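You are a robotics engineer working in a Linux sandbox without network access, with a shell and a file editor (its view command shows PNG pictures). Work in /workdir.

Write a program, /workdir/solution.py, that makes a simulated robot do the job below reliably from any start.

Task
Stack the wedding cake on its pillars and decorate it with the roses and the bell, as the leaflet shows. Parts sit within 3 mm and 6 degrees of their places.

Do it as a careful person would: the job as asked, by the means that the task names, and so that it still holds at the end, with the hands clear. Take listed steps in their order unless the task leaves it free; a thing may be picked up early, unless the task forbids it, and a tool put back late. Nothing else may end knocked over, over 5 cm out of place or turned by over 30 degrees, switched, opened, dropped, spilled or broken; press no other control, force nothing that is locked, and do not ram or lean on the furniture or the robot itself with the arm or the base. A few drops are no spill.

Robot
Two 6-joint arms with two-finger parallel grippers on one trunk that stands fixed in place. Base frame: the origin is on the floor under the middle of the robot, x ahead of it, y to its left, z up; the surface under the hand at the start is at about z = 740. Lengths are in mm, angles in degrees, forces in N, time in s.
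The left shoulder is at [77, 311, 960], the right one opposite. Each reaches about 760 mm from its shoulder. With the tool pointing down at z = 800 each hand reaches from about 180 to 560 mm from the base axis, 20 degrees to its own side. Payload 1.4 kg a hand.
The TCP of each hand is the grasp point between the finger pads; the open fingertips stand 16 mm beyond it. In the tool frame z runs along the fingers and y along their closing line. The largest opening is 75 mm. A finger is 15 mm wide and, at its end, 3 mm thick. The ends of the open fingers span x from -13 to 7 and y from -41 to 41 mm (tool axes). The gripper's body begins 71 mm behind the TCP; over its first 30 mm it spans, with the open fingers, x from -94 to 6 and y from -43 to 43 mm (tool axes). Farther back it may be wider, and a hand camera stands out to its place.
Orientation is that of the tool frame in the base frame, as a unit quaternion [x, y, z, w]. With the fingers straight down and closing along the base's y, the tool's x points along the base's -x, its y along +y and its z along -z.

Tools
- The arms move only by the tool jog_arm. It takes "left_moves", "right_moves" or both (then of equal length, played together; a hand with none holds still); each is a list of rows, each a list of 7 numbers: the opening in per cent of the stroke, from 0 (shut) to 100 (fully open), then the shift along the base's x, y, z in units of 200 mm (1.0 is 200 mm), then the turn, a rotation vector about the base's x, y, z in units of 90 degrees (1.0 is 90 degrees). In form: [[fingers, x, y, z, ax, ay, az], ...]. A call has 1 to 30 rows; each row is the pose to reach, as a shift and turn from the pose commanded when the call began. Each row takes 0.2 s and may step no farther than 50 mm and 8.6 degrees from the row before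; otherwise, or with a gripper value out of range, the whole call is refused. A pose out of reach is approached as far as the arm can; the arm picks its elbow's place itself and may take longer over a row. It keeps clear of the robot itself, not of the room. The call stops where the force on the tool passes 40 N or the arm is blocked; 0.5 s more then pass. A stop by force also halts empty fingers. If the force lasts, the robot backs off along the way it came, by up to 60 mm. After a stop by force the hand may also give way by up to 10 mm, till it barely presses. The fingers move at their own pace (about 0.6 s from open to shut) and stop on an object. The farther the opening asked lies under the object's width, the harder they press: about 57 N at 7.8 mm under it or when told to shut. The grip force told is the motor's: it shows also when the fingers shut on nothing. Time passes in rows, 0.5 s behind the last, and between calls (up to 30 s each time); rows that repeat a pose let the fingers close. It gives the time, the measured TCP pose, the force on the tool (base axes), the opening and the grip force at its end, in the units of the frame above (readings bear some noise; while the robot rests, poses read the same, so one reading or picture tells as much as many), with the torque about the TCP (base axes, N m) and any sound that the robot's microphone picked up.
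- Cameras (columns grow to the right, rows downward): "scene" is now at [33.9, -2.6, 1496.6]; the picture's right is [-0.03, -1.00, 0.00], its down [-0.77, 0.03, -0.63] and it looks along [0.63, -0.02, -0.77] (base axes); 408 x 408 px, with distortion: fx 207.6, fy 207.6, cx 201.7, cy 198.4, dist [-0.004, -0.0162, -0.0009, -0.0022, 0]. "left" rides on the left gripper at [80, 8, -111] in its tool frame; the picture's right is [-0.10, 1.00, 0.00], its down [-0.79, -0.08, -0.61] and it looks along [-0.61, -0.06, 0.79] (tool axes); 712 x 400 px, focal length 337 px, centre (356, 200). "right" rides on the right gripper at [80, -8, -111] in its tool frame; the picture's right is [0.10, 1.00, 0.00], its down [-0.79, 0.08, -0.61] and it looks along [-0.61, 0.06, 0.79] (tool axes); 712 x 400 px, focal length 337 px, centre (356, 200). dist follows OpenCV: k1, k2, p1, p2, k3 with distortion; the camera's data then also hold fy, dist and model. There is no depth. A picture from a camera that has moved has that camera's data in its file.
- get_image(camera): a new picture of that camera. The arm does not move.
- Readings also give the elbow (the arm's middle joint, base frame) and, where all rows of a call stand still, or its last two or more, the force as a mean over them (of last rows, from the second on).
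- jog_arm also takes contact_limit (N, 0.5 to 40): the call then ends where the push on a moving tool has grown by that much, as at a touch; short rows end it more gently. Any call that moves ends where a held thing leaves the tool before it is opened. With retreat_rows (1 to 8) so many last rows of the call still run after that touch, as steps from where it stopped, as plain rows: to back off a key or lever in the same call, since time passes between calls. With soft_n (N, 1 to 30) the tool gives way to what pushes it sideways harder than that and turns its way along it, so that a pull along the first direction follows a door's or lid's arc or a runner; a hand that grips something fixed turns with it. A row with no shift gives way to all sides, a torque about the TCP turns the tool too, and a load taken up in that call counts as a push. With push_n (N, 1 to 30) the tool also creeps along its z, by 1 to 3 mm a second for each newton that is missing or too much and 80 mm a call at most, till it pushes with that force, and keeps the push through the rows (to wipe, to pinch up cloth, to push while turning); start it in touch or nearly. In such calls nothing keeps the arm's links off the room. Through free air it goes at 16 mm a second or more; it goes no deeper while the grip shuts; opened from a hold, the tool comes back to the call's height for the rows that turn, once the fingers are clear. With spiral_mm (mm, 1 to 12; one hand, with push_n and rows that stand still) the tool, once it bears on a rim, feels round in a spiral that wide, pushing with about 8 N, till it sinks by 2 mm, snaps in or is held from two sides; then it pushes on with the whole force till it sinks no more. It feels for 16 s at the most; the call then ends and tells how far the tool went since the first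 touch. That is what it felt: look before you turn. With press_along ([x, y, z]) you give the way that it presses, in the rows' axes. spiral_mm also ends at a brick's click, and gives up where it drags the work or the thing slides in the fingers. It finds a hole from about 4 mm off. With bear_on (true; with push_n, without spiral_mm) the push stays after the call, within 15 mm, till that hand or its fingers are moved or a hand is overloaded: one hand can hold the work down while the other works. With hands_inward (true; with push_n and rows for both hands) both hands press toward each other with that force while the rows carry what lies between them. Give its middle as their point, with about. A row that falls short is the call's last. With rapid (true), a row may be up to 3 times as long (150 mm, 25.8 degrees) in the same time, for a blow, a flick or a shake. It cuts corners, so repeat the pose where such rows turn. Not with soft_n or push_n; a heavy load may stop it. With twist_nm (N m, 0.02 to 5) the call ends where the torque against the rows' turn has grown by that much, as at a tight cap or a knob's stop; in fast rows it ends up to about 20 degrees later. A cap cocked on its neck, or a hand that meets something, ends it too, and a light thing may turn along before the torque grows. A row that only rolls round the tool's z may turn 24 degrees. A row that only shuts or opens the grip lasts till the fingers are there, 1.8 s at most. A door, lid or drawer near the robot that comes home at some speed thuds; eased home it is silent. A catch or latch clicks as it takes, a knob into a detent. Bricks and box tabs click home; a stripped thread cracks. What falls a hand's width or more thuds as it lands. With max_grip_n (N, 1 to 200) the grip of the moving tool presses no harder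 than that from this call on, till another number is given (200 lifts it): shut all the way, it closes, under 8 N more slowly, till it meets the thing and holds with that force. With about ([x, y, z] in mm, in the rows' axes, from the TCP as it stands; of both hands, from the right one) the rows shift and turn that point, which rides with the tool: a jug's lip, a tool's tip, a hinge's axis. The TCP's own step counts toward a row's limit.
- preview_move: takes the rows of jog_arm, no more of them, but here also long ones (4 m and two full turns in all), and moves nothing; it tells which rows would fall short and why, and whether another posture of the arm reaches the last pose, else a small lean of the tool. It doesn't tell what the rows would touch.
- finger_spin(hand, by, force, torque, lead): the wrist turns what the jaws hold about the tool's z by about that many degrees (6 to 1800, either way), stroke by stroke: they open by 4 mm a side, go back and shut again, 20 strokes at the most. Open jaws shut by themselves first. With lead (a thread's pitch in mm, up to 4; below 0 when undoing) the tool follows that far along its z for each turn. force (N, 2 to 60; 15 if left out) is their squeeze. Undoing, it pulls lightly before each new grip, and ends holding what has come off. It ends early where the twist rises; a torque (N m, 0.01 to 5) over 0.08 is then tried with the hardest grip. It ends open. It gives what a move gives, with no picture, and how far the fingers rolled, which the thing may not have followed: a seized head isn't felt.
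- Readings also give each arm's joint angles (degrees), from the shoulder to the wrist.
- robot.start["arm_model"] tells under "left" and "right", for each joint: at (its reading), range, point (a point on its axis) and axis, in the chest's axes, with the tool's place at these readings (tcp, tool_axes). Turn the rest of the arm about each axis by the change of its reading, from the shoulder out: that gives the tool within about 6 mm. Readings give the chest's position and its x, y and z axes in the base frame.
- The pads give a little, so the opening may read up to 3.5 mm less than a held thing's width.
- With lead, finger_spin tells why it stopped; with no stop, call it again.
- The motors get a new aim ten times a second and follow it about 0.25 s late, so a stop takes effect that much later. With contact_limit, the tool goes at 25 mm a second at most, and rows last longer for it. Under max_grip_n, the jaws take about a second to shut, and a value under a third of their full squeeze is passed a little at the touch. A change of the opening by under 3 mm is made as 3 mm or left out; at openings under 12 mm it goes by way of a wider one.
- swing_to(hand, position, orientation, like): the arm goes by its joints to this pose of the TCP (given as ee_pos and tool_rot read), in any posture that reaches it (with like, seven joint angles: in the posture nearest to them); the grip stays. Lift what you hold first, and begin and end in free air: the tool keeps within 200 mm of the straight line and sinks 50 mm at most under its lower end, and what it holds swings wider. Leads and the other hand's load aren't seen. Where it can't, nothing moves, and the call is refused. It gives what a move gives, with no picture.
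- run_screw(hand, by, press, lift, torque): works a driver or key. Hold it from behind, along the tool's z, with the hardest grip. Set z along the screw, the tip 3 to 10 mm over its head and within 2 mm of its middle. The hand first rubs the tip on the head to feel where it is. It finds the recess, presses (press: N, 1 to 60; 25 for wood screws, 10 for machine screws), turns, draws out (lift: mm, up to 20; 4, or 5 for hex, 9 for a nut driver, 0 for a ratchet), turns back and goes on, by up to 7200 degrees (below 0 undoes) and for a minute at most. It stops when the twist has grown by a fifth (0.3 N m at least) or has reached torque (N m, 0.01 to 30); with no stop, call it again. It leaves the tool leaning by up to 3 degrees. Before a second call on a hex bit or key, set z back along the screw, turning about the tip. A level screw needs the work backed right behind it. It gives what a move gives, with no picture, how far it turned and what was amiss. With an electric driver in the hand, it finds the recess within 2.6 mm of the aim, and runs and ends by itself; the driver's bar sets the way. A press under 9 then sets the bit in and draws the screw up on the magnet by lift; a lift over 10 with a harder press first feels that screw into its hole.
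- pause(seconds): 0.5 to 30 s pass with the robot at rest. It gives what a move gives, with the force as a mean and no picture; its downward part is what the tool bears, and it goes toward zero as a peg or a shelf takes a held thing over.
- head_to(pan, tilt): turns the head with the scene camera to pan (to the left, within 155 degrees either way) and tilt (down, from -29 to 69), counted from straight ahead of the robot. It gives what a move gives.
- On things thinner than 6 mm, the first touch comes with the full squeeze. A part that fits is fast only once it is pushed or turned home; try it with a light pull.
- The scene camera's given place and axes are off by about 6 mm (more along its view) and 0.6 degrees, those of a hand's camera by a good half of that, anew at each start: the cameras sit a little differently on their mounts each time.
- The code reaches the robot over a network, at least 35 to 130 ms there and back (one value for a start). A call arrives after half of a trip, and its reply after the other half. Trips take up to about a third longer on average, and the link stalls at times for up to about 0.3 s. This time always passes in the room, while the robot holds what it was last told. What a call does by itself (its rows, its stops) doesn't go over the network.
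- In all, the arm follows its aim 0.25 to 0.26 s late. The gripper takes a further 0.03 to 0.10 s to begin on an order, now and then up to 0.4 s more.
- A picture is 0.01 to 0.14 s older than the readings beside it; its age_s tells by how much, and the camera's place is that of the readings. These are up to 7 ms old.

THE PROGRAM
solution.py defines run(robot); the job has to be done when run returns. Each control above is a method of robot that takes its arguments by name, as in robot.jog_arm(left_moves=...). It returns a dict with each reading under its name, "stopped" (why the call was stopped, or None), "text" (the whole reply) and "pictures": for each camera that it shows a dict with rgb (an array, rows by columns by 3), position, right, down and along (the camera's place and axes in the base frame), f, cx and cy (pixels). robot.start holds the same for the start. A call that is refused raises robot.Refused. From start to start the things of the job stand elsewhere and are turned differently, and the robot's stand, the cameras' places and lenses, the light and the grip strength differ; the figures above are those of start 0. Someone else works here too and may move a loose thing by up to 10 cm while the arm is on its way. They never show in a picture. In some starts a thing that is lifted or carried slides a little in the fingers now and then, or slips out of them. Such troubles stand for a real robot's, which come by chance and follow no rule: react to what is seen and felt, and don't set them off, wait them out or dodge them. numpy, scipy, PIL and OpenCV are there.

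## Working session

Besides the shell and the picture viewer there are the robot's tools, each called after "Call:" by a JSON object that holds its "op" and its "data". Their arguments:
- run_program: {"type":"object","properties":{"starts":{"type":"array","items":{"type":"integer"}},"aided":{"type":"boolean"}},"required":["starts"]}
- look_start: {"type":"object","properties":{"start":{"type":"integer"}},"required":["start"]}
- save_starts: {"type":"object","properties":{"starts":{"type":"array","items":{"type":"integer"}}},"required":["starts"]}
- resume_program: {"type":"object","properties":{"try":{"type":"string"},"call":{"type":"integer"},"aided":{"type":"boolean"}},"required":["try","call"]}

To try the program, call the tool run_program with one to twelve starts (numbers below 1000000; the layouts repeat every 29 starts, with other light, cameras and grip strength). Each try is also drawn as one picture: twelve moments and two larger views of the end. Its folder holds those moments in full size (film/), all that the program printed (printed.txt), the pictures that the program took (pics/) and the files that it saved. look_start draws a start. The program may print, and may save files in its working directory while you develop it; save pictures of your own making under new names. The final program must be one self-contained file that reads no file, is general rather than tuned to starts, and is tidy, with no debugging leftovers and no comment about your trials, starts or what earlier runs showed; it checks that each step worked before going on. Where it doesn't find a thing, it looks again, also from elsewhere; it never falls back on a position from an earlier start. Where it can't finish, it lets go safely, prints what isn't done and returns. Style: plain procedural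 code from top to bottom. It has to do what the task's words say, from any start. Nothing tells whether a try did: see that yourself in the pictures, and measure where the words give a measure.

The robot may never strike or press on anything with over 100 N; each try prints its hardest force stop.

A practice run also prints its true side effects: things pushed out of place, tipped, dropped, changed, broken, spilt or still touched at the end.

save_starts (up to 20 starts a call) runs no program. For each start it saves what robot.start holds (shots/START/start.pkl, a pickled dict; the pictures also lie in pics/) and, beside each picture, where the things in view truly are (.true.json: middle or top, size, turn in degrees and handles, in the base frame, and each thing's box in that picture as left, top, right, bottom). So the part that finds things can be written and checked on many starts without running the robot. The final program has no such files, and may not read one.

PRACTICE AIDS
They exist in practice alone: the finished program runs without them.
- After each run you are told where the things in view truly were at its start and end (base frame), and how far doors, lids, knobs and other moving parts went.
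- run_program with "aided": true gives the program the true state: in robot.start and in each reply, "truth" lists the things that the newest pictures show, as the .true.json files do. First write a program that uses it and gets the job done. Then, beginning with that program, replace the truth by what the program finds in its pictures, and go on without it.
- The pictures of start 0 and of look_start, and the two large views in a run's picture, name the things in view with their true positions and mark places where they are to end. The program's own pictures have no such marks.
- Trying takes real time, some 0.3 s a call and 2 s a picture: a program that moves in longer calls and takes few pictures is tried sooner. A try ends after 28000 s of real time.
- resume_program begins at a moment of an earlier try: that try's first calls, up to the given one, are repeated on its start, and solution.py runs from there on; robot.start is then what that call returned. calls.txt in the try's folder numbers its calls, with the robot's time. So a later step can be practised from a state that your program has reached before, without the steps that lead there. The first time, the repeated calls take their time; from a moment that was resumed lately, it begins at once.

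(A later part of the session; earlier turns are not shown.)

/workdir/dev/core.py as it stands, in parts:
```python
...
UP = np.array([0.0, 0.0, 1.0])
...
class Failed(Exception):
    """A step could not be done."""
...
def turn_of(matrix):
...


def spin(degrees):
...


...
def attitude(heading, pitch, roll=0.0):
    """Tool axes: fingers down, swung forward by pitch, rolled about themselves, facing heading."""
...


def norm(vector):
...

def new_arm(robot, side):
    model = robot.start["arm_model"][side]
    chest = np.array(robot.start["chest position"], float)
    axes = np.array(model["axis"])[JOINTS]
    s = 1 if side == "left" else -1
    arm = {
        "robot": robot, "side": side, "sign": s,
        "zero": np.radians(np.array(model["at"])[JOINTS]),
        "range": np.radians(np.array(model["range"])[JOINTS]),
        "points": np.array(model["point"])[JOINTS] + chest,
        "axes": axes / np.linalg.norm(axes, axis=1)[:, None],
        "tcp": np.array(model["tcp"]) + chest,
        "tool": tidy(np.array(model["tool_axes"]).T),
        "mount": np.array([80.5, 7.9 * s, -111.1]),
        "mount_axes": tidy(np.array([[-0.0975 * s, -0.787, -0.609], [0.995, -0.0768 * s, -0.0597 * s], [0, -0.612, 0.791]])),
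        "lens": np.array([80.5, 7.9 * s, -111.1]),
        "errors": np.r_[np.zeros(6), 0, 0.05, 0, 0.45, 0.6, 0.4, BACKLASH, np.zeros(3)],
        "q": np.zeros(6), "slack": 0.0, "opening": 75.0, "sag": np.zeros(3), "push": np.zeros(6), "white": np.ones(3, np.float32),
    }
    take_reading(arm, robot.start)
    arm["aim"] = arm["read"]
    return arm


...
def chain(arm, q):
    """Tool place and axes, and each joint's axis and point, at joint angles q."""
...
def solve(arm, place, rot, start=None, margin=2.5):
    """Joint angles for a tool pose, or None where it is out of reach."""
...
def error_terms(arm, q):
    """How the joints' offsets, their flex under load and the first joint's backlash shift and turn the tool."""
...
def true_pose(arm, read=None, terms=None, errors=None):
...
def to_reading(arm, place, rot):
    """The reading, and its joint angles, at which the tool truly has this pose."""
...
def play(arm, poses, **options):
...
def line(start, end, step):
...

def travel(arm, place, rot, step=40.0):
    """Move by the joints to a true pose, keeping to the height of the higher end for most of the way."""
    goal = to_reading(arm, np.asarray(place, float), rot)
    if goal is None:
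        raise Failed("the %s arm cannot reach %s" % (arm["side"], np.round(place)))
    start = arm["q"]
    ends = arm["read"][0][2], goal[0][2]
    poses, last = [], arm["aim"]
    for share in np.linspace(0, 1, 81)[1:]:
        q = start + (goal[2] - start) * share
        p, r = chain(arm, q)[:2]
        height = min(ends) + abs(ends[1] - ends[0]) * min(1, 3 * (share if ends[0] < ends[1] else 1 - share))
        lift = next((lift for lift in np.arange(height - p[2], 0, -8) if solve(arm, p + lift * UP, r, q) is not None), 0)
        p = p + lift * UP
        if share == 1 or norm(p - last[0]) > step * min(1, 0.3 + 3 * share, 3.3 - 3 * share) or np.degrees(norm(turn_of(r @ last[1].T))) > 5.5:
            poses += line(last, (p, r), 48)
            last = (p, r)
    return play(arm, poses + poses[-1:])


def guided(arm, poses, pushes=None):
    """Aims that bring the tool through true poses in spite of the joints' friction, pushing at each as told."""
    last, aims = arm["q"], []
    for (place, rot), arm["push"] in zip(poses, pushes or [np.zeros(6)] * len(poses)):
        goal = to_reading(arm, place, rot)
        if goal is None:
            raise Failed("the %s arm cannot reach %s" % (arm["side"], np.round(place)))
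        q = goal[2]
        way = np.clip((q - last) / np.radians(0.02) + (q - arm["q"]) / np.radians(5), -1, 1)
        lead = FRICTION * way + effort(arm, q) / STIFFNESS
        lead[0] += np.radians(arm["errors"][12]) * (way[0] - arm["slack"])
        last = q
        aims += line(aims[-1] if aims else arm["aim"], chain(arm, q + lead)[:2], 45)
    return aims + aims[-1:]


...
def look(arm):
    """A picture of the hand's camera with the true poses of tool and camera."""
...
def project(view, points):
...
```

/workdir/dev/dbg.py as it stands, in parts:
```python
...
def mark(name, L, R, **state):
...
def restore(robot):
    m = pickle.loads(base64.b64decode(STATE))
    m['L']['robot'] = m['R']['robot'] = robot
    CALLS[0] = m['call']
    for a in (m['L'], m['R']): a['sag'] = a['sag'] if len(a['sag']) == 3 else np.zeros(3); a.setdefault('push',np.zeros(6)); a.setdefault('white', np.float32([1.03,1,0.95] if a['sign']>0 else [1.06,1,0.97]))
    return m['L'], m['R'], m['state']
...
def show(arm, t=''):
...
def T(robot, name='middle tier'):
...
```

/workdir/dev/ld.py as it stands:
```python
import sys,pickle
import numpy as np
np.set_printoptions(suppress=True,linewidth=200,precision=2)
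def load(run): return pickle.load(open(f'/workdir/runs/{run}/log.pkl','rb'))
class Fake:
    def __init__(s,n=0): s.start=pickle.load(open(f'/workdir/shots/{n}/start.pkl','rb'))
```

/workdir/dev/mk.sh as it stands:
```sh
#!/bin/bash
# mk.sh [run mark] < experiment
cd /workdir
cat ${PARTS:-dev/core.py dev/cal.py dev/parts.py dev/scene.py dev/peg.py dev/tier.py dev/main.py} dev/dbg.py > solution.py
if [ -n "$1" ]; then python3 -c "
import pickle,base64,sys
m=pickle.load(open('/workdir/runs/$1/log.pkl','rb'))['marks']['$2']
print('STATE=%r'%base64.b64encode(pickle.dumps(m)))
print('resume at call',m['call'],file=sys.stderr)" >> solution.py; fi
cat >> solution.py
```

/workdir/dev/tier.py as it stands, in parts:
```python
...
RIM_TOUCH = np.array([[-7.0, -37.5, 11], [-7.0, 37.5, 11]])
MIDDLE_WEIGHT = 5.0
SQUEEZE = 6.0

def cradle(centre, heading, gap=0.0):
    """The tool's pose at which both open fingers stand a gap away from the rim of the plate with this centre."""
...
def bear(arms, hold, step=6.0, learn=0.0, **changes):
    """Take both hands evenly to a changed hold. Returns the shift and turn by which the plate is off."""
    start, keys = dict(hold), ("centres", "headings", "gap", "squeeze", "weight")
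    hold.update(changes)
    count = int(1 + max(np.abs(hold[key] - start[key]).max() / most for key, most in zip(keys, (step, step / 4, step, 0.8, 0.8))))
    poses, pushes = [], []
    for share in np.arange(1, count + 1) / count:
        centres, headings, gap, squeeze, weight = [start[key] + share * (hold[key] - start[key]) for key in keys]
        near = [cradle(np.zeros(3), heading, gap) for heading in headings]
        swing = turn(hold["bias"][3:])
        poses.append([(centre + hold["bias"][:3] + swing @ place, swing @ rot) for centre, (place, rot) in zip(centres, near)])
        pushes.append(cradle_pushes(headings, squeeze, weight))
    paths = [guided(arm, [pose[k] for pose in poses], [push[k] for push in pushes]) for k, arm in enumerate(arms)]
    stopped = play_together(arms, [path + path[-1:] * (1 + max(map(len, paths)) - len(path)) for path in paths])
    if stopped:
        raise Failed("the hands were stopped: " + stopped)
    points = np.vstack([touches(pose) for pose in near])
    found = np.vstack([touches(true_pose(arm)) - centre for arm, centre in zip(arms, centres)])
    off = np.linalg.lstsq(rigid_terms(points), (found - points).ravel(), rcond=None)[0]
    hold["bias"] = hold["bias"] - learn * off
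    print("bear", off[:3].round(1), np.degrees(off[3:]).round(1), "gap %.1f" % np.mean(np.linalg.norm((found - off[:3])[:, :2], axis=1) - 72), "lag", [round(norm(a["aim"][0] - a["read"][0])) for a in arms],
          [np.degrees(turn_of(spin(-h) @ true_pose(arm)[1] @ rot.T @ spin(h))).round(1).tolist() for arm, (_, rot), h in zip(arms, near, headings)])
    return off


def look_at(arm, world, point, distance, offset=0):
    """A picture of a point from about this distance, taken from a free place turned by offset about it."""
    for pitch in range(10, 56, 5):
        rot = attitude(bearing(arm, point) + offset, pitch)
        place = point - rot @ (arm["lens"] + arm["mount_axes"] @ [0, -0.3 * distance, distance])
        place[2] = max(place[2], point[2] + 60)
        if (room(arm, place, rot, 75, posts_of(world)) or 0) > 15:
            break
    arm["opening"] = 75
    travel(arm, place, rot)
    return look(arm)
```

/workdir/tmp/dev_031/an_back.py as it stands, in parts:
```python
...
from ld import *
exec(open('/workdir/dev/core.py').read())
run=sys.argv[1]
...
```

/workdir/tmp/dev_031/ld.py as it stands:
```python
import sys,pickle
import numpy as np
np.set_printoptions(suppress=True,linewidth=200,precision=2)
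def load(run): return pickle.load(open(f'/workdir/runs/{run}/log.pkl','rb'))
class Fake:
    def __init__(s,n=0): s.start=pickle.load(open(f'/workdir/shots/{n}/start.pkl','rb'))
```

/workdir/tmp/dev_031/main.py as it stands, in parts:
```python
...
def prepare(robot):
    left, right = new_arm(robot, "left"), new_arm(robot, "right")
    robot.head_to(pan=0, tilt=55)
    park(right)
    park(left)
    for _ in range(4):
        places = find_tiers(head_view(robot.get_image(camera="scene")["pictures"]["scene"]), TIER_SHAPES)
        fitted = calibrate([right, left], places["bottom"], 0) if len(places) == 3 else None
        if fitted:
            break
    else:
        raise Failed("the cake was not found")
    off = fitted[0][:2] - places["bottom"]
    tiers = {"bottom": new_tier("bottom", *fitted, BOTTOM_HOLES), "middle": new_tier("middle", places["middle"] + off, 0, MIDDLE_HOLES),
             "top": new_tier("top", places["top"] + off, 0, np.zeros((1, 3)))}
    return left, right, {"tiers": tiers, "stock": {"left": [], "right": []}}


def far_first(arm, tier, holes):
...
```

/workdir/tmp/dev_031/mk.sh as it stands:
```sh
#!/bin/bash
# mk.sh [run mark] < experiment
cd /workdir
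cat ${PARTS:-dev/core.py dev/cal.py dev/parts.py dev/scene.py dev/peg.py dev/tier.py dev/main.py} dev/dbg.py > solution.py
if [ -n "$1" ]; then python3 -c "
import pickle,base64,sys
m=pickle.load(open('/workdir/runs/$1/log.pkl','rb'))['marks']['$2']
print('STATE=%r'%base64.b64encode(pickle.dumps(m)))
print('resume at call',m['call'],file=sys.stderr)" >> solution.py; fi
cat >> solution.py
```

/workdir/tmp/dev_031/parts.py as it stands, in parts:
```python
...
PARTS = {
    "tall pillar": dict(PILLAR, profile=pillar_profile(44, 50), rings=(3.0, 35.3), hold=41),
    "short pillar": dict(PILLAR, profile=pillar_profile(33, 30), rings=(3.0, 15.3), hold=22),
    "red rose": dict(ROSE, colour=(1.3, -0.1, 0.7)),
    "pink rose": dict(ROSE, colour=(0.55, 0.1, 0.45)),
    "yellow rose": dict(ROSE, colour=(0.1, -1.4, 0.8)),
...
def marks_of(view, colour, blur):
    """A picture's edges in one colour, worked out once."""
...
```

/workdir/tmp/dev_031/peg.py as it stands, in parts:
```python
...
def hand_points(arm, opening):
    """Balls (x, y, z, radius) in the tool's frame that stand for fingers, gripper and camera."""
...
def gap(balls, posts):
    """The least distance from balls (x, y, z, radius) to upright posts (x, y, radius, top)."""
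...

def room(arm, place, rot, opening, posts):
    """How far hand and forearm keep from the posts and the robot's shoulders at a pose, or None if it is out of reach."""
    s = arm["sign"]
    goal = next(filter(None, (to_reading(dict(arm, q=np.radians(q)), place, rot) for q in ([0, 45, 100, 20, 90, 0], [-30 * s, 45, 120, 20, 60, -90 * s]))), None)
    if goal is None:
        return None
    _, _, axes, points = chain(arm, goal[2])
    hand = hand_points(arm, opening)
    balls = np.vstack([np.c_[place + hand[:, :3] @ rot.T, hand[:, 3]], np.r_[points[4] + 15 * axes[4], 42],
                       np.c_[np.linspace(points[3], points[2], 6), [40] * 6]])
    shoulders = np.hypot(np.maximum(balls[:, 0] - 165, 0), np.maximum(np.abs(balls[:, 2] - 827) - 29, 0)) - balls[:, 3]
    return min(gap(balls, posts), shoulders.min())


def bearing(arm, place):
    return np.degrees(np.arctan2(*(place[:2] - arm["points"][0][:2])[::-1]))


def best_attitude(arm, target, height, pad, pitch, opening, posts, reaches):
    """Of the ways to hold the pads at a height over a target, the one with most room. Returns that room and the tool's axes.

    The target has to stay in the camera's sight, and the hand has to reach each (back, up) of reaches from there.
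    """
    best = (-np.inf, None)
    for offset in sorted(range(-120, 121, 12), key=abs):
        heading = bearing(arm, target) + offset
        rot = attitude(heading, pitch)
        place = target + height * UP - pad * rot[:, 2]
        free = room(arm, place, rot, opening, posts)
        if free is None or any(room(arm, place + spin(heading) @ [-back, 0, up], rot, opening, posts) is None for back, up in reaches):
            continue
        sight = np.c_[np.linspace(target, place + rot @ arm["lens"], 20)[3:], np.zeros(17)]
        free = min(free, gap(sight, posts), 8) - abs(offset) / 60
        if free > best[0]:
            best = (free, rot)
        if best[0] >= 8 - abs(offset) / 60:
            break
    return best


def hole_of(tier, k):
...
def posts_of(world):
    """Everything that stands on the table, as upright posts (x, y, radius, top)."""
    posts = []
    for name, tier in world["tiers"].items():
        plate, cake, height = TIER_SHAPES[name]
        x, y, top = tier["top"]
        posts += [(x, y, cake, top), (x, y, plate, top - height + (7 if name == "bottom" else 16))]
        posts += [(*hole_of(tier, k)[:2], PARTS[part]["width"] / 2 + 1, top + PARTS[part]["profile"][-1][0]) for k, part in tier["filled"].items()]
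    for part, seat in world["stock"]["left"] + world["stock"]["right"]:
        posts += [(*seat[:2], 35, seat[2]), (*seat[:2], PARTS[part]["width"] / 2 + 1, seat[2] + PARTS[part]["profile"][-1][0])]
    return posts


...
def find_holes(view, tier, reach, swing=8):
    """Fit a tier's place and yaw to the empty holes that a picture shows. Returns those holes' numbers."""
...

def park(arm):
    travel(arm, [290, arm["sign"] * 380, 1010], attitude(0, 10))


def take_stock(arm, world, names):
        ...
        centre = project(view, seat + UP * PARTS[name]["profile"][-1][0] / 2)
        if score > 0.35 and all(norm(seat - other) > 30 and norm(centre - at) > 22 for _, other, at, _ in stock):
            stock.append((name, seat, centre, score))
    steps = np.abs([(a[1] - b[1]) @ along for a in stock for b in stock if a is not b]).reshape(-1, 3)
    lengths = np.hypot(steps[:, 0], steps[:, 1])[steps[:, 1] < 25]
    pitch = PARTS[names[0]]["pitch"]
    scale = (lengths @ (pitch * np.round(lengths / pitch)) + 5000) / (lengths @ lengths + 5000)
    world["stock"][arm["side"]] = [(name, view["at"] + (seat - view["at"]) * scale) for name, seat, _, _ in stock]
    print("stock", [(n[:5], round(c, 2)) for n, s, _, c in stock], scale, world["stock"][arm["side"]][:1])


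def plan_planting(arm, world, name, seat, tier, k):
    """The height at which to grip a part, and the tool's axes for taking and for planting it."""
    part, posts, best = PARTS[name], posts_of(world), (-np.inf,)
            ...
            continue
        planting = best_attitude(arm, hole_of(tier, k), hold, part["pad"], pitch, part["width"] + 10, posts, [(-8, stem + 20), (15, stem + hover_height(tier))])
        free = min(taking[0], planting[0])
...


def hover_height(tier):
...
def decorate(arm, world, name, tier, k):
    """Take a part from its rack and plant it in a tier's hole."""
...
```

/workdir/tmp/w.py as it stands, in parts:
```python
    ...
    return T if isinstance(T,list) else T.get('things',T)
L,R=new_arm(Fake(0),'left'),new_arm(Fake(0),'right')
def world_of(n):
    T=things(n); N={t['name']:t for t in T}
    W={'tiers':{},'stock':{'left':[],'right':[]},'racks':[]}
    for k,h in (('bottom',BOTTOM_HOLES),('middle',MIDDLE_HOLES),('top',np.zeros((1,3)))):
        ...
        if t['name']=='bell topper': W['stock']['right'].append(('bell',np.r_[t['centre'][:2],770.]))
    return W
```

```bash
cd /workdir; cat > tmp/fp.py <<'E'
def arc(view, centre, radius, span, count):
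    """Points of a level circle about centre, on the side that faces the camera."""
    toward = view["at"] - centre
    angles = np.arctan2(toward[1], toward[0]) + np.radians(np.linspace(-span, span, count))
    return centre + radius * np.c_[np.cos(angles), np.sin(angles), 0 * angles]


def search(view, layers, origin, spans):
    """The shift and yaw about origin, within spans, that bring points onto their marks. Layers are (marks, points).

    Returns the mean of the marks there, and that shift and yaw.
    """
    best, grid = np.zeros(4), np.mgrid[[slice(-1, 1.01, 0.2 if span else 3) for span in spans]].reshape(4, -1).T * spans
    while True:
        step = 0.2 * np.abs(grid[:, :2]).max() * view["f"] / norm(origin - view["at"])
        tried, total = best + grid, 0
        for marks, points in layers:
            local = points - origin
            flat = (local[:, 0] + 1j * local[:, 1]) * np.exp(1j * np.radians(tried[:, 3:]))
            moved = np.dstack([flat.real, flat.imag, 0 * flat.real + local[:, 2]]) + origin + tried[:, None, :3]
            wide = cv2.GaussianBlur(cv2.dilate(marks, np.ones((int(step / 3) * 2 + 1,) * 2)), (0, 0), 0.1 + step / 4)
            total += cv2.remap(wide, project(view, moved).astype(np.float32), None, cv2.INTER_LINEAR).mean(1)
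        best, grid = tried[total.argmax()], grid * 0.4
        if step < 0.3:
            return total.max() / len(layers), best


def find_pillars(view, tier, reach, swing):
    """Fit a tier's place and yaw to the gold rings of the four pillars on it. Returns how well they show."""
    heights = PARTS[tier["filled"][0]]["rings"]
    rings = np.vstack([arc(view, hole_of(tier, k) + height * UP, 9.9, 80, 9) for k in range(4) for height in heights])
    score, change = search(view, [(np.minimum(marks_of(view, "gold", 2), 0.2), rings)], tier["top"], [reach, reach, 4, swing])
    tier["top"], tier["yaw"] = tier["top"] + change[:3], tier["yaw"] + change[3]
    return score
E
cat > tmp/t1.py <<'E'
exec(open('/workdir/tmp/w.py').read()); exec(open('/workdir/tmp/fp.py').read())
import copy
def views(run):
    return [dict(l['view'],rgb=l['view']['rgb'].astype(np.float32),tag=l['tag'],side=l['side']) for l in load(run)['log'] if l['kind']=='view']
W=load('036_start0')['marks']['low']['state']['W']; B=W['tiers']['bottom']; print(B['top'],B['yaw'])
for v in views('036_start0')[-4:]+views('037_start0')[:4]:
    for d,y,re,sw in (((0,0,0),0,8,6),((5,-4,2),3,8,6),((15,-14,2),20,25,45),((50,50,0),0,8,6)):
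        b=copy.deepcopy(B); b['top']=b['top']+d; b['yaw']+=y; t=time.time()
        s=find_pillars(v,b,re,sw); print(v['tag'],v['side'],'%.3f'%s,b['top'],'%.2f'%b['yaw'],'%.1fs'%(time.time()-t))
E
python3 tmp/t1.py
```

```text
[408.03 -27.53 816.65] -0.9792846430055414
over left 0.081 [409.25 -27.91 814.37] -0.86 0.2s
over left 0.082 [409.35 -27.81 814.38] -0.82 0.2s
over left 0.076 [409.1  -28.   814.29] -1.00 0.2s
over left 0.009 [452.85  28.   813.49] -5.06 0.2s
over right 0.089 [408.61 -24.39 815.4 ] -1.46 0.2s
over right 0.089 [408.51 -24.21 815.31] -1.29 0.2s
over right 0.084 [409.36 -23.65 814.95] -1.37 0.2s
over right 0.021 [456.88  23.11 810.73] -6.21 0.1s
low left 0.068 [408.67 -27.73 814.27] -1.41 0.2s
low left 0.069 [408.72 -27.73 814.28] -1.29 0.2s
low left 0.066 [408.32 -27.52 814.35] -1.72 0.2s
low left 0.007 [456.43  31.42 813.07] 0.66 0.2s
low right 0.093 [409.09 -25.66 815.44] -1.79 0.2s
low right 0.093 [408.55 -26.35 815.73] -1.66 0.2s
low right 0.089 [409.55 -25.62 815.32] -1.72 0.2s
low right 0.023 [469.1   33.35 817.51] 3.48 0.1s
seat left 0.064 [407.88 -28.69 815.  ] -1.38 0.2s
seat left 0.064 [407.85 -29.01 814.92] -1.31 0.2s
seat left 0.060 [407.71 -29.28 814.77] -1.72 0.2s
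seat left 0.028 [470.41  35.46 813.96] 5.88 0.2s
seat right 0.065 [409.25 -24.43 815.1 ] -1.19 0.2s
seat right 0.064 [408.28 -25.08 815.37] -1.21 0.2s
seat right 0.065 [409.36 -24.59 815.06] -1.14 0.2s
seat right 0.029 [448.11  29.19 811.69] -4.15 0.1s
seat left 0.059 [409.12 -28.13 814.39] -2.01 0.2s
seat left 0.060 [409.04 -28.45 814.29] -1.98 0.2s
seat left 0.054 [409.42 -28.34 814.3 ] -2.23 0.2s
seat left 0.011 [462.83  28.99 811.9 ] -4.34 0.2s
seat right 0.066 [409.72 -25.14 815.08] -1.81 0.2s
seat right 0.066 [409.65 -25.76 815.31] -2.33 0.2s
seat right 0.070 [410.46 -24.55 814.84] -2.23 0.2s
seat right 0.027 [448.62  30.79 811.49] -4.34 0.1s
```

```bash
cd /workdir; python3 - <<'E'
s=open('dev/core.py').read()
s=s.replace('def new_arm(robot, side):','def new_arm(robot, side, world):')
s=s.replace('"robot": robot, "side": side, "sign": s,','"robot": robot, "world": world, "side": side, "sign": s,')
s=s.replace('''"opening": 75.0, "sag": np.zeros(3), "push": np.zeros(6), "white": np.ones(3, np.float32),''','''"opening": 75.0, "sag": np.zeros(3), "push": np.zeros(6),
        "load": np.zeros((0, 4)), "white": np.ones(3, np.float32),''')
old=s[s.index('def travel('):s.index('def guided(')]
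new='''def route(arm, goal, extra):
    """Joint angles on the way to goal that keep extra above the higher end for most of the way."""
    ends, way = [chain(arm, q)[0][2] for q in (arm["q"], goal)], []
    wait = min(0.25, extra / 100)
    for share in np.linspace(0, 1, 61)[1:-1]:
        q = arm["q"] + (goal - arm["q"]) * np.sin(np.clip((share - wait) / (1 - 2 * wait), 0, 1) * np.pi / 2) ** 2
        place, rot = chain(arm, q)[:2]
        rise = np.interp(share, [0, 0.3, 0.7, 1], [ends[0], max(ends) + extra, max(ends) + extra, ends[1]]) - place[2]
        lifted = (solve(arm, place + lift * UP, rot, q) for lift in np.arange(rise, 0, -8))
        way.append(next((found for found in lifted if found is not None), q))
    return way + [goal]


def travel(arm, place, rot):
    """Move by the joints to a true pose, over whatever stands in the way."""
    goal = to_reading(arm, np.asarray(place, float), rot)
    if goal is None:
        raise Failed("the %s arm cannot reach %s" % (arm["side"], np.round(place)))
    posts, ways = posts_of(arm["world"]), []
    enough = min([16] + [clearance(arm, q, arm["opening"], posts) for q in (arm["q"], goal[2])]) - 1
    for extra in (0, 12, 30, 60):
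        way = route(arm, goal[2], extra)
        ways.append((min(clearance(arm, q, arm["opening"], posts) for q in way), way))
        if ways[-1][0] > enough:
            break
    if len(ways) > 1: print("route", [round(w[0]) for w in ways], round(enough))
    poses = [arm["aim"]]
    for share, q in zip(np.linspace(0, 1, 60), max(ways, key=lambda item: item[0])[1]):
        place, rot = chain(arm, q)[:2]
        step = min(36, 10 + 120 * share, 130 - 120 * share)
        if share == 1 or norm(place - poses[-1][0]) > step or np.degrees(norm(turn_of(rot @ poses[-1][1].T))) > 5:
            poses += line(poses[-1], (place, rot), 48)
    return play(arm, poses[1:] + poses[-1:])


'''
s=s.replace(old,new)
open('dev/core.py','w').write(s)

s=open('dev/peg.py').read()
old=s[s.index('def room('):s.index('def bearing(')]
new='''def clearance(arm, q, opening, posts):
    """How far forearm, hand and load keep from the posts and the robot's shoulders at joint angles q."""
    place, rot, axes, points = chain(arm, q)
    place, rot = true_pose(arm, (place, rot), error_terms(arm, q))
    hand = np.vstack([hand_points(arm, opening), arm["load"]])
    balls = np.vstack([np.c_[place + hand[:, :3] @ rot.T, hand[:, 3]], np.r_[points[4] + 15 * axes[4], 42],
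                       np.c_[np.linspace(points[3], points[2], 6), [40] * 6]])
    shoulders = np.hypot(np.maximum(balls[:, 0] - 165, 0), np.maximum(np.abs(balls[:, 2] - 827) - 29, 0)) - balls[:, 3]
    return min(gap(balls, posts), shoulders.min())


def room(arm, place, rot, opening, posts):
    """The clearance at a true pose, or minus infinity if it is out of reach."""
    s = arm["sign"]
    for start in ([0, 45, 100, 20, 90, 0], [-30 * s, 45, 120, 20, 60, -90 * s]):
        goal = to_reading(dict(arm, q=np.radians(start)), place, rot)
        if goal is not None:
            return clearance(arm, goal[2], opening, posts)
    return -np.inf


'''
s=s.replace(old,new)
s=s.replace('''if free is None or any(room(arm, place + spin(heading) @ [-back, 0, up], rot, opening, posts) is None for back, up in reaches):''','''if free < -5 or any(room(arm, place + spin(heading) @ [-back, 0, up], rot, opening, posts) == -np.inf for back, up in reaches):''')
s=s.replace('(room(arm, place, rot, 75, posts_of(world)) or 0) > 15','room(arm, place, rot, 75, posts_of(world)) > 15')
s=s.replace('''    posts = []
    for name, tier''','''    posts = [(0, 0, 0, 0)] + world["racks"]["left"] + world["racks"]["right"]
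    for name, tier''')
s=s.replace('''posts += [(*seat[:2], 35, seat[2]), (*seat[:2], PARTS[part]["width"] / 2 + 1, seat[2] + PARTS[part]["profile"][-1][0])]''','''posts.append((*seat[:2], PARTS[part]["width"] / 2 + 1, seat[2] + PARTS[part]["profile"][-1][0]))''')
s=s.replace('''    print("stock",''','''    world["racks"][arm["side"]] = [(*(middle + along @ [u, v, 0])[:2], 33, level) for u in (-78, -39, 0, 39, 78) for v in (-24, 24)]
    print("stock",''')
s=s.replace("[(-8, stem + 20), (15, stem + hover_height(tier))]","[(-8, stem + hover_height(tier) + 6), (25, stem + hover_height(tier))]")
open('dev/peg.py','w').write(s)

s=open('dev/parts.py').read()
fp=open('tmp/fp.py').read()
s+='\n\n'+fp[:fp.index('def find_pillars')].rstrip()+'\n'
open('dev/parts.py','w').write(s)
s=open('dev/peg.py').read()
s=s.replace('def park(arm):',fp[fp.index('def find_pillars'):]+'\n\ndef park(arm):')
open('dev/peg.py','w').write(s)

s=open('dev/main.py').read()
s=s.replace('''    left, right = new_arm(robot, "left"), new_arm(robot, "right")
''','''    world = {"tiers": {}, "stock": {"left": [], "right": []}, "racks": {"left": [], "right": []}}
    left, right = new_arm(robot, "left", world), new_arm(robot, "right", world)
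''').replace('''    tiers = {"bottom"''','''    world["tiers"] = {"bottom"''').replace('{"tiers": tiers, "stock": {"left": [], "right": []}}','world')
open('dev/main.py','w').write(s)

s=open('dev/dbg.py').read()
s=s.replace("a.setdefault('push',np.zeros(6));","a['world']=m['state']['W']; a['world'].setdefault('racks',{'left':[(*p[:2],35,p[2]) for _,p in a['world']['stock']['left']],'right':[]}); a.setdefault('load',np.zeros((0,4))); a.setdefault('push',np.zeros(6));")
open('dev/dbg.py','w').write(s)
s=open('tmp/w.py').read()
s=s.replace("L,R=new_arm(Fake(0),'left'),new_arm(Fake(0),'right')","L,R=new_arm(Fake(0),'left',None),new_arm(Fake(0),'right',None)")
s=s.replace("'racks':[]}","'racks':{}}").replace("    return W\n","    W['racks']={k:[(*p[:2],35,p[2]) for _,p in v] for k,v in W['stock'].items()}; L['world']=R['world']=W\n    return W\n")
s+='''def views(run):
    return [dict(l['view'],rgb=l['view']['rgb'].astype(np.float32),tag=l['tag'],side=l['side'],width=l['width']) for l in load(run)['log'] if l['kind']=='view']
import copy
'''
open('tmp/w.py','w').write(s)

s=open('dev/tier.py').read()
s=s[:s.index('def look_at(')].replace('MIDDLE_WEIGHT = 5.0','MIDDLE_WEIGHT = 4.5').replace('SQUEEZE = 6.0','SQUEEZE = 3.3')
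s=s.replace('''    hold["bias"] = hold["bias"] - learn * off
''','''    hold["bias"] = hold["bias"] - learn * off
    if squeeze == SQUEEZE and np.linalg.norm(found - off[:3], axis=1).mean() < 64:
        raise Failed("the middle tier is not between the hands")
''')
s+='''def look_at(arm, point, distance, offset=0):
    """A picture of a point from about this distance, taken from a free place turned by offset about it."""
    choices = []
    for pitch in range(10, 56, 5):
        rot = attitude(bearing(arm, point) + offset, pitch)
        place = point - rot @ (arm["lens"] + arm["mount_axes"] @ [0, -0.3 * distance, distance])
        place[2] = max(place[2], point[2] + 60)
        choices.append((min(room(arm, place, rot, 75, posts_of(arm["world"])), 15) - pitch / 100, place, rot))
    travel(arm, *max(choices, key=lambda choice: choice[0])[1:])
    return look(arm)


def find_tier(arm, name):
    """Look at a tier's top from near by and fit its place and yaw."""
    tier = arm["world"]["tiers"][name]
    arm["opening"] = 75
    for distance, reach, swing in ((200, 45, 46), (170, 10, 8)):
        seen = find_holes(look_at(arm, tier["top"], distance), tier, reach, swing)
        print("find", name, seen, tier["top"], tier["yaw"])
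        if not seen:
            raise Failed("the %s tier is not to be seen" % name)


def plan_cradle(arms, start, goal, swing):
    """The hands' headings, and the turn of the tier, that take it from start to goal with most room."""
    world = arms[0]["world"]
    posts = posts_of(dict(world, tiers={name: tier for name, tier in world["tiers"].items() if name != "middle"}))
    angles, best = np.arange(10, 131, 4), (-np.inf,)

    def rooms(arm, centre, turned, stops):
        free = [min(room(arm, *cradle(centre + up * UP, turned - arm["sign"] * angle, away), 75, posts) for up, away in stops) for angle in angles]
        return np.minimum(np.minimum(free, 10), np.where(np.isinf(np.roll(free, 1) + np.roll(free, -1)), 3, 10))

    taking = [rooms(arm, start, 0, [(0, 10), (goal[2] - start[2] + 35, 0)]) for arm in arms]
    for turned in (swing + 45) % 90 - 45 + np.array([0, -90, 90]):
        left, right = [np.minimum(free, rooms(arm, goal, turned, [(0, 12), (35, 0), (70, 14)])) for arm, free in zip(arms, taking)]
        askew = np.abs(180 - angles[:, None] - angles)
        scores = np.where(askew < 50, np.minimum(left[:, None], right) - askew / 8, -np.inf)
        if scores.max() > best[0]:
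            i, j = np.unravel_index(scores.argmax(), scores.shape)
            best = (scores.max(), np.array([-angles[i], angles[j]], float), turned, min(left[i], right[j]))
    print("cradle", best)
    return best[1:3]


def stack_middle(arms):
    """Lift the middle tier by the rim of its plate and lower its feet into the tall pillars."""
    bottom, middle = arms[0]["world"]["tiers"]["bottom"], arms[0]["world"]["tiers"]["middle"]
    centres = []
    for arm in arms:
        find_tier(arm, "middle")
        centres.append(middle["top"] - 55 * UP)
        if arm["side"] == "left":
            park(arm)
    centres, seat = np.array(centres), 49.5 * UP
    headings, turned = plan_cradle(arms, centres[0], bottom["top"] + seat, bottom["yaw"] - middle["yaw"])
    for k in (1, 0):
        travel(arms[k], *cradle(centres[k] + 130 * UP, headings[k], 12))
    print("hover", [(find_holes(look(arm), copy, 8), copy["top"]) for arm, copy in zip(arms, [dict(middle), dict(middle)])])
    hold = {"centres": centres + 130 * UP, "headings": headings, "gap": 12, "squeeze": 0, "weight": 0, "bias": np.zeros(6)}
    bear(arms, hold, 15, 0.8, centres=centres + 14 * UP, gap=10)
    bear(arms, hold, 3, centres=centres)
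    bear(arms, hold, 3, gap=0)
    bear(arms, hold, squeeze=SQUEEZE)
    bear(arms, hold, weight=MIDDLE_WEIGHT)
    bear(arms, hold, 3, 0.8, centres=centres + 15 * UP)
    over = np.array([bottom["top"] + seat + 32 * UP] * 2)
    bear(arms, hold, 6, 0.8, centres=np.c_[centres[:, :2], over[:, 2]])
    bear(arms, hold, 6, 0.8, centres=over, headings=headings + turned)
    seen = [dict(bottom), dict(bottom)]
    print("rings", [(find_pillars(look(arm), tier, 12, 8), tier["top"], tier["yaw"]) for arm, tier in zip(arms, seen)])
    goal = np.array([tier["top"] + seat for tier in seen])
    swing = np.mean([tier["yaw"] for tier in seen]) - bottom["yaw"]
    for height, step in ((26, 2), (21, 1), (17, 1)):
        bear(arms, hold, step, 0.7, centres=goal + height * UP, headings=headings + turned + swing)
    T(arms[0]["robot"])
    off = bear(arms, hold, 1.2, centres=goal + 3 * UP)
    bear(arms, hold, 1.5, centres=goal - UP)
    bear(arms, hold, weight=0)
    bear(arms, hold, squeeze=0)
    bear(arms, hold, 3, gap=12)
    bear(arms, hold, 10, centres=goal + 70 * UP, gap=14)
    middle["top"], middle["yaw"] = bottom["top"] + 104 * UP, bottom["yaw"]
    for arm in arms:
        park(arm)
'''
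open('dev/tier.py','w').write(s)
E
cat > tmp/p2.py <<'E'
exec(open('/workdir/tmp/w.py').read())
for n in range(20):
    W=world_of(n); B=W['tiers']['bottom']; M=W['tiers']['middle']
    B['filled']={k:'tall pillar' if k<4 else 'red rose' for k in range(10)}
    t=time.time(); print(n,end=' '); plan_cradle([L,R],M['top']-55*UP,B['top']+49.5*UP,B['yaw']-M['yaw'])
print(time.time()-t)
E
python3 tmp/p2.py
```

```text
0 cradle (np.float64(6.0), array([-90.,  58.]), np.float64(2.0), np.float64(10.0))
1 cradle (np.float64(8.0), array([-90.,  74.]), np.float64(22.0), np.float64(10.0))
2 cradle (np.float64(5.0), array([-90.,  50.]), np.float64(60.0), np.float64(10.0))
3 cradle (np.float64(8.0), array([-90.,  74.]), np.float64(0.0), np.float64(10.0))
4 cradle (np.float64(7.5), array([-78.,  82.]), np.float64(-24.0), np.float64(10.0))
5 cradle (np.float64(4.5), array([-98.,  38.]), np.float64(2.0), np.float64(10.0))
6 cradle (np.float64(4.5521647350284695), array([-90.,  50.]), np.float64(57.0), np.float64(9.55216473502847))
7 cradle (np.float64(7.5), array([-86.,  74.]), np.float64(16.0), np.float64(10.0))
8 cradle (np.float64(8.5), array([-90.,  78.]), np.float64(27.0), np.float64(10.0))
9 cradle (np.float64(7.0), array([-90.,  66.]), np.float64(-15.0), np.float64(10.0))
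10 cradle (np.float64(9.5), array([-90.,  86.]), np.float64(15.0), np.float64(10.0))
11 cradle (np.float64(10.0), array([-94.,  86.]), np.float64(11.0), np.float64(10.0))
12 cradle (np.float64(7.5), array([-86.,  74.]), np.float64(-7.0), np.float64(10.0))
13 cradle (np.float64(9.5), array([-86.,  90.]), np.float64(1.0), np.float64(10.0))
14 cradle (np.float64(9.5), array([-90.,  86.]), np.float64(-4.0), np.float64(10.0))
15 cradle (np.float64(7.0), array([-94.,  62.]), np.float64(-1.0), np.float64(10.0))
16 cradle (np.float64(9.0), array([-86.,  86.]), np.float64(8.0), np.float64(10.0))
17 cradle (np.float64(7.5), array([-90.,  70.]), np.float64(-12.0), np.float64(10.0))
18 cradle (np.float64(6.0), array([-78.,  70.]), np.float64(-34.0), np.float64(10.0))
19 cradle (np.float64(6.0), array([-94.,  54.]), np.float64(0.0), np.float64(10.0))
5.751201391220093
```

```bash
cd /workdir; cat > tmp/e1.py <<'E'
def experiment(robot):
    L,R,S=restore(robot); W=S['W']; M=W['tiers']['middle']
    stack_middle([L,R]); T(robot); mark('middle',L,R,W=W)
    for k in far_first(L,M,range(4)): decorate(L,W,'short pillar',M,k)
    park(L); mark('shorts',L,R,W=W)
E
dev/mk.sh 031_start0 roses < tmp/e1.py; dev/mk.sh 031_start2 roses < tmp/e1.py
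```

```text
resume at call 271
resume at call 321
```

Call:
{"op": "resume_program", "data": {"try": "031_start2", "call": 321, "aided": true}}

```text
start 2: the program crashed; ended at 771 s after 120 calls; force stops 0; side effects: wc short1 is still touched; picture: runs/038_start2/film.png
truly, at the start (base frame, mm): bottom tier middle [386.0, -53.0, 778.0], turned -96.0 degrees; middle tier middle [417.0, 221.0, 773.0], turned -66.0 degrees; top tier middle [300.0, -270.0, 768.0], turned -53.0 degrees; bell topper middle [466.0, -411.0, 778.0], turned -91.0 degrees; tall pillar middle [631.0, 276.0, 793.0], turned -88.0 degrees; short pillar middle [577.0, 274.0, 788.0], turned -88.0 degrees; tall pillar middle [632.0, 224.0, 793.0], turned -88.0 degrees; short pillar middle [578.0, 222.0, 788.0], turned -88.0 degrees; tall pillar middle [633.0, 172.0, 793.0], turned -88.0 degrees; short pillar middle [579.0, 170.0, 788.0], turned -88.0 degrees; tall pillar middle [635.0, 120.0, 793.0], turned -88.0 degrees; short pillar middle [581.0, 118.0, 788.0], turned -88.0 degrees; rose pick middle [468.0, -351.0, 770.0], turned -91.0 degrees; rose pick middle [528.0, -352.0, 770.0], turned -91.0 degrees; rose pick middle [530.0, -232.0, 770.0], turned -91.0 degrees; rose pick middle [469.0, -291.0, 770.0], turned -91.0 degrees
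truly, at the end (base frame, mm): bottom tier middle [386.0, -53.0, 778.0], turned -96.0 degrees; middle tier middle [386.0, -53.0, 888.0], turned -95.0 degrees; top tier middle [300.0, -270.0, 768.0], turned -53.0 degrees; bell topper middle [466.0, -411.0, 778.0], turned -91.0 degrees; tall pillar middle [350.0, -81.0, 820.0], turned -141.0 degrees; short pillar middle [363.0, -72.0, 919.0], turned -84.0 degrees; short pillar middle [356.0, -16.0, 963.0], turned -69.0 degrees; short pillar middle [409.0, -34.0, 919.0], turned -76.0 degrees; tall pillar middle [415.0, -88.0, 820.0], turned -92.0 degrees; short pillar middle [405.0, -76.0, 919.0], turned -82.0 degrees; rose pick middle [364.0, -129.0, 817.0], turned -63.0 degrees; rose pick middle [339.0, 12.0, 817.0], turned -61.0 degrees; rose pick middle [312.0, -23.0, 817.0], turned -78.0 degrees; rose pick middle [307.0, -66.0, 817.0], turned -42.0 degrees; rose pick middle [326.0, -106.0, 817.0], turned -111.0 degrees; rose pick middle [381.0, 27.0, 817.0], turned -1.0 degrees
   18.55]
  held 0.50 [ 8.69 -0.28 18.63] [-26.43  -0.75 -50.83] (0.91, array([ 1.44, -1.69])) holes 3 True [406.58 -66.27 920.26]
  held 0.50 [ 8.23 -0.62 19.37] [-25.79  -0.05 -51.17] (0.72, array([1.56, 1.06])) holes 2 True [405.   -67.4  920.22]
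  start [-0.38 -0.4   1.56] touch [ -0.68   0.9  -14.39]
  rest [-0.37 -0.43 -0.38]
  check 0.51 [ 0.43 -0.44  0.  ]
plan short pillar 0 room 3.5 hold 22 pitch 24 [-60, -43]
  stand 0.80 [567.05 192.66 784.45]
  stand 0.67 [567.25 192.36 784.45]
  took 17.3 [ 5.92  0.   18.24]
  held 0.46 [ 5.83 -0.28 18.85] [-22.8   -0.54 -52.57] (0.49, array([-2.44, -7.19])) holes 3 True [406.43 -21.15 918.12]
  held 0.48 [ 5.5  -0.09 19.34] [-22.26  -0.91 -52.79] (0.28, array([2.31, 8.31])) holes 2 False [408.44 -22.57 919.79]
  start [-2.49  0.29  0.5 ] touch [  0.99   0.12 -14.34]
  rest [ 1.19 -0.34  2.52]
  check 0.43 [-0.18 -1.18  0.  ]
plan short pillar 2 room 3.5 hold 22 pitch 24 [-60, -50]
  stand 0.85 [559.55 298.64 784.45]
  stand 0.75 [559.8  298.36 784.45]
  took 17.3 [ 6.8   0.   18.31]
  held 0.48 [ 6.18 -0.11 18.45] [-22.45  -1.15 -52.71] (0.7, array([-1.56, -2.44])) holes 2 True [361.6  -62.03 919.82]
  held 0.46 [ 6.16 -0.34 18.59] [-22.39  -0.67 -52.74] (0.45, array([1.69, 6.31])) holes 1 False [363.73 -64.77 919.9 ]
  start [0.76 0.11 1.91] touch [ -0.46   1.03 -12.87]
  rest [ 0.59 -0.5  -0.51]
  check 0.44 [ 0.77 -0.89  0.  ]
plan short pillar 3 room 3.6 hold 22 pitch 18 [-66, -47]
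  stand 0.81 [564.02 245.01 784.45]
  stand 0.75 [564.   245.26 784.45]
  took 17.9 [ 4.19  0.   20.88]
  held 0.43 [ 3.96 -0.12 21.15] [-16.92  -0.46 -54.74] (0.38, array([-1.56, -8.31])) holes 1 True [356.09  -9.62 919.85]
  held 0.43 [ 4.43  0.14 20.7 ] [-18.11  -1.55 -54.34] (0.88, array([ 1.19, -1.31])) holes 0 False [356.09  -9.62 919.85]
Traceback (most recent call last):
  File "solution.py", line 1169, in run
    try: experiment(Counted(robot))
         ~~~~~~~~~~^^^^^^^^^^^^^^^^
  File "solution.py", line 1177, in experiment
    for k in far_first(L,M,range(4)): decorate(L,W,'short pillar',M,k)
                                      ~~~~~~~~^^^^^^^^^^^^^^^^^^^^^^^^
  File "solution.py", line 919, in decorate
    raise Failed("the %s did not go in" % name)
<run_path>.Failed: the short pillar did not go in
```

```bash
cd /workdir; cut -c1-220 runs/038_start2/printed.txt | head -60
```

```text
TEXT 322 
find middle [np.int64(0), np.int64(1), np.int64(2), np.int64(3)] [403.67 236.07 803.29] 26.25472852921456
find middle [np.int64(0), np.int64(1), np.int64(2), np.int64(3)] [402.88 236.07 802.41] 26.30187424511355
find middle [np.int64(0), np.int64(1), np.int64(2), np.int64(3)] [407.77 230.34 806.62] 26.409319479718995
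find middle [np.int64(0), np.int64(1), np.int64(2), np.int64(3)] [408.47 229.53 807.33] 26.30994906733681
cradle (np.float64(5.0), array([-86.,  54.]), np.float64(-30.72737701316607), np.float64(10.0))
hover [([], array([408.47, 229.53, 807.33])), ([np.int64(0), np.int64(1), np.int64(2), np.int64(3)], array([407.09, 230.3 , 807.46]))]
bear [ 0.   0.9 -1.3] [-1.6  0.5  0.6] gap 9.1 lag [2, 6] [[-0.1, 0.6, 0.3], [-0.1, 0.1, 0.0]]
bear [ 0.2 -0.1  1.4] [-0.1 -0.1 -0. ] gap 9.4 lag [3, 6] [[0.5, 1.5, -0.2], [0.3, -1.5, -0.4]]
bear [-0.5  0.5  0.8] [-0.4  0.3 -0.1] gap 1.4 lag [4, 4] [[0.1, 1.6, 0.0], [0.4, -1.1, -0.3]]
bear [-2.1 -0.   1. ] [-0.9  0.9  0.3] gap -0.7 lag [26, 46] [[-0.2, 1.2, -0.2], [0.9, -1.3, -0.5]]
bear [1.9 0.9 3.2] [-0.7  0.2  0.1] gap -1.1 lag [27, 63] [[0.3, 1.2, -0.1], [0.3, -2.0, -0.9]]
bear [3.4 1.4 3. ] [-0.7 -0.  -0.3] gap -1.3 lag [28, 63] [[0.6, 1.1, -0.2], [0.2, -2.3, -1.0]]
bear [ 1.9 -0.2  1.9] [ 0.  -0.2 -0.7] gap -0.3 lag [29, 55] [[1.1, 1.6, 0.2], [0.7, -2.8, -0.6]]
bear [ 0.1 -3.4  0.4] [ 1.4 -0.4 -0.1] gap -0.1 lag [34, 47] [[0.1, 1.7, 1.0], [1.5, -1.7, -0.5]]
rings [(np.float32(0.109846205), array([383.2 , -44.  , 813.78]), np.float64(-5.40302794582926)), (np.float32(0.062431097), array([383.22, -43.6 , 814.34]), np.float64(-4.622227945829261))]
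bear [-0.9 -0.3 -0.4] [-0.6  0.9  0.7] gap -0.4 lag [29, 46] [[-0.1, 0.8, 1.2], [0.3, -0.7, -0.1]]
bear [-0.   0.2 -0.3] [ 0.1  0.3 -0. ] gap -0.7 lag [32, 46] [[0.3, 0.9, 0.4], [0.9, -1.8, -1.1]]
bear [ 0.3  0.2 -1. ] [-0.2 -0.  -0.1] gap -0.5 lag [32, 46] [[0.8, 1.1, 0.4], [0.6, -1.6, -1.1]]
      TRUE ([387.0, -53.0, 902.0], -95.0, 1)
bear [0.7 0.7 0.6] [-0.4  0.5  0. ] gap -0.1 lag [32, 46] [[0.7, 1.5, 0.5], [0.7, -1.8, -1.2]]
bear [1.  0.3 2.4] [-1.1  0.9  0.1] gap -0.1 lag [32, 45] [[0.9, 1.4, 0.5], [0.5, -2.2, -1.2]]
bear [-0.2  0.8  0.5] [-0.6  1.   0.3] gap -0.5 lag [29, 34] [[0.2, 1.4, 0.8], [0.6, -2.1, -1.0]]
bear [-1.5  0.9 -1.8] [ 0.  -0.2 -0.2] gap 0.9 lag [2, 4] [[0.6, 1.8, 0.3], [0.4, -1.2, -0.0]]
bear [-2.5  1.7 -2.1] [0.3 0.1 0.2] gap 11.2 lag [1, 3] [[0.1, 1.7, 0.4], [0.6, -1.4, 0.1]]
bear [-2.9  1.2 -1. ] [ 0.7 -0.5 -0.4] gap 12.4 lag [2, 2] [[0.3, 1.6, -0.2], [0.7, -1.0, 0.2]]
      TRUE ([386.0, -53.0, 888.0], -95.0, 0)
MARK middle 359
plan short pillar 1 room 3.6 hold 22 pitch 27 [-53, -47]
  stand 0.68 [570.46 139.23 784.45]
  stand 0.55 [570.73 139.8  784.45]
  took 17.3 [ 8.84 -0.   18.55]
  held 0.50 [ 8.69 -0.28 18.63] [-26.43  -0.75 -50.83] (0.91, array([ 1.44, -1.69])) holes 3 True [406.58 -66.27 920.26]
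  held 0.50 [ 8.23 -0.62 19.37] [-25.79  -0.05 -51.17] (0.72, array([1.56, 1.06])) holes 2 True [405.   -67.4  920.22]
  start [-0.38 -0.4   1.56] touch [ -0.68   0.9  -14.39]
  rest [-0.37 -0.43 -0.38]
  check 0.51 [ 0.43 -0.44  0.  ]
plan short pillar 0 room 3.5 hold 22 pitch 24 [-60, -43]
  stand 0.80 [567.05 192.66 784.45]
  stand 0.67 [567.25 192.36 784.45]
  took 17.3 [ 5.92  0.   18.24]
  held 0.46 [ 5.83 -0.28 18.85] [-22.8   -0.54 -52.57] (0.49, array([-2.44, -7.19])) holes 3 True [406.43 -21.15 918.12]
  held 0.48 [ 5.5  -0.09 19.34] [-22.26  -0.91 -52.79] (0.28, array([2.31, 8.31])) holes 2 False [408.44 -22.57 919.79]
  start [-2.49  0.29  0.5 ] touch [  0.99   0.12 -14.34]
  rest [ 1.19 -0.34  2.52]
  check 0.43 [-0.18 -1.18  0.  ]
plan short pillar 2 room 3.5 hold 22 pitch 24 [-60, -50]
  stand 0.85 [559.55 298.64 784.45]
  stand 0.75 [559.8  298.36 784.45]
  took 17.3 [ 6.8   0.   18.31]
  held 0.48 [ 6.18 -0.11 18.45] [-22.45  -1.15 -52.71] (0.7, array([-1.56, -2.44])) holes 2 True [361.6  -62.03 919.82]
  held 0.46 [ 6.16 -0.34 18.59] [-22.39  -0.67 -52.74] (0.45, array([1.69, 6.31])) holes 1 False [363.73 -64.77 919.9 ]
  start [0.76 0.11 1.91] touch [ -0.46   1.03 -12.87]
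  rest [ 0.59 -0.5  -0.51]
  check 0.44 [ 0.77 -0.89  0.  ]
plan short pillar 3 room 3.6 hold 22 pitch 18 [-66, -47]
  stand 0.81 [564.02 245.01 784.45]
  stand 0.75 [564.   245.26 784.45]
  took 17.9 [ 4.19  0.   20.88]
  held 0.43 [ 3.96 -0.12 21.15] [-16.92  -0.46 -54.74] (0.38, array([-1.56, -8.31])) holes 1 True [356.09  -9.62 919.85]
```

```bash
cd /workdir; python3 dev/zoom.py 038_start2 'plant' 200 130 520 400 1.5 3
```

```text
(no output)
```

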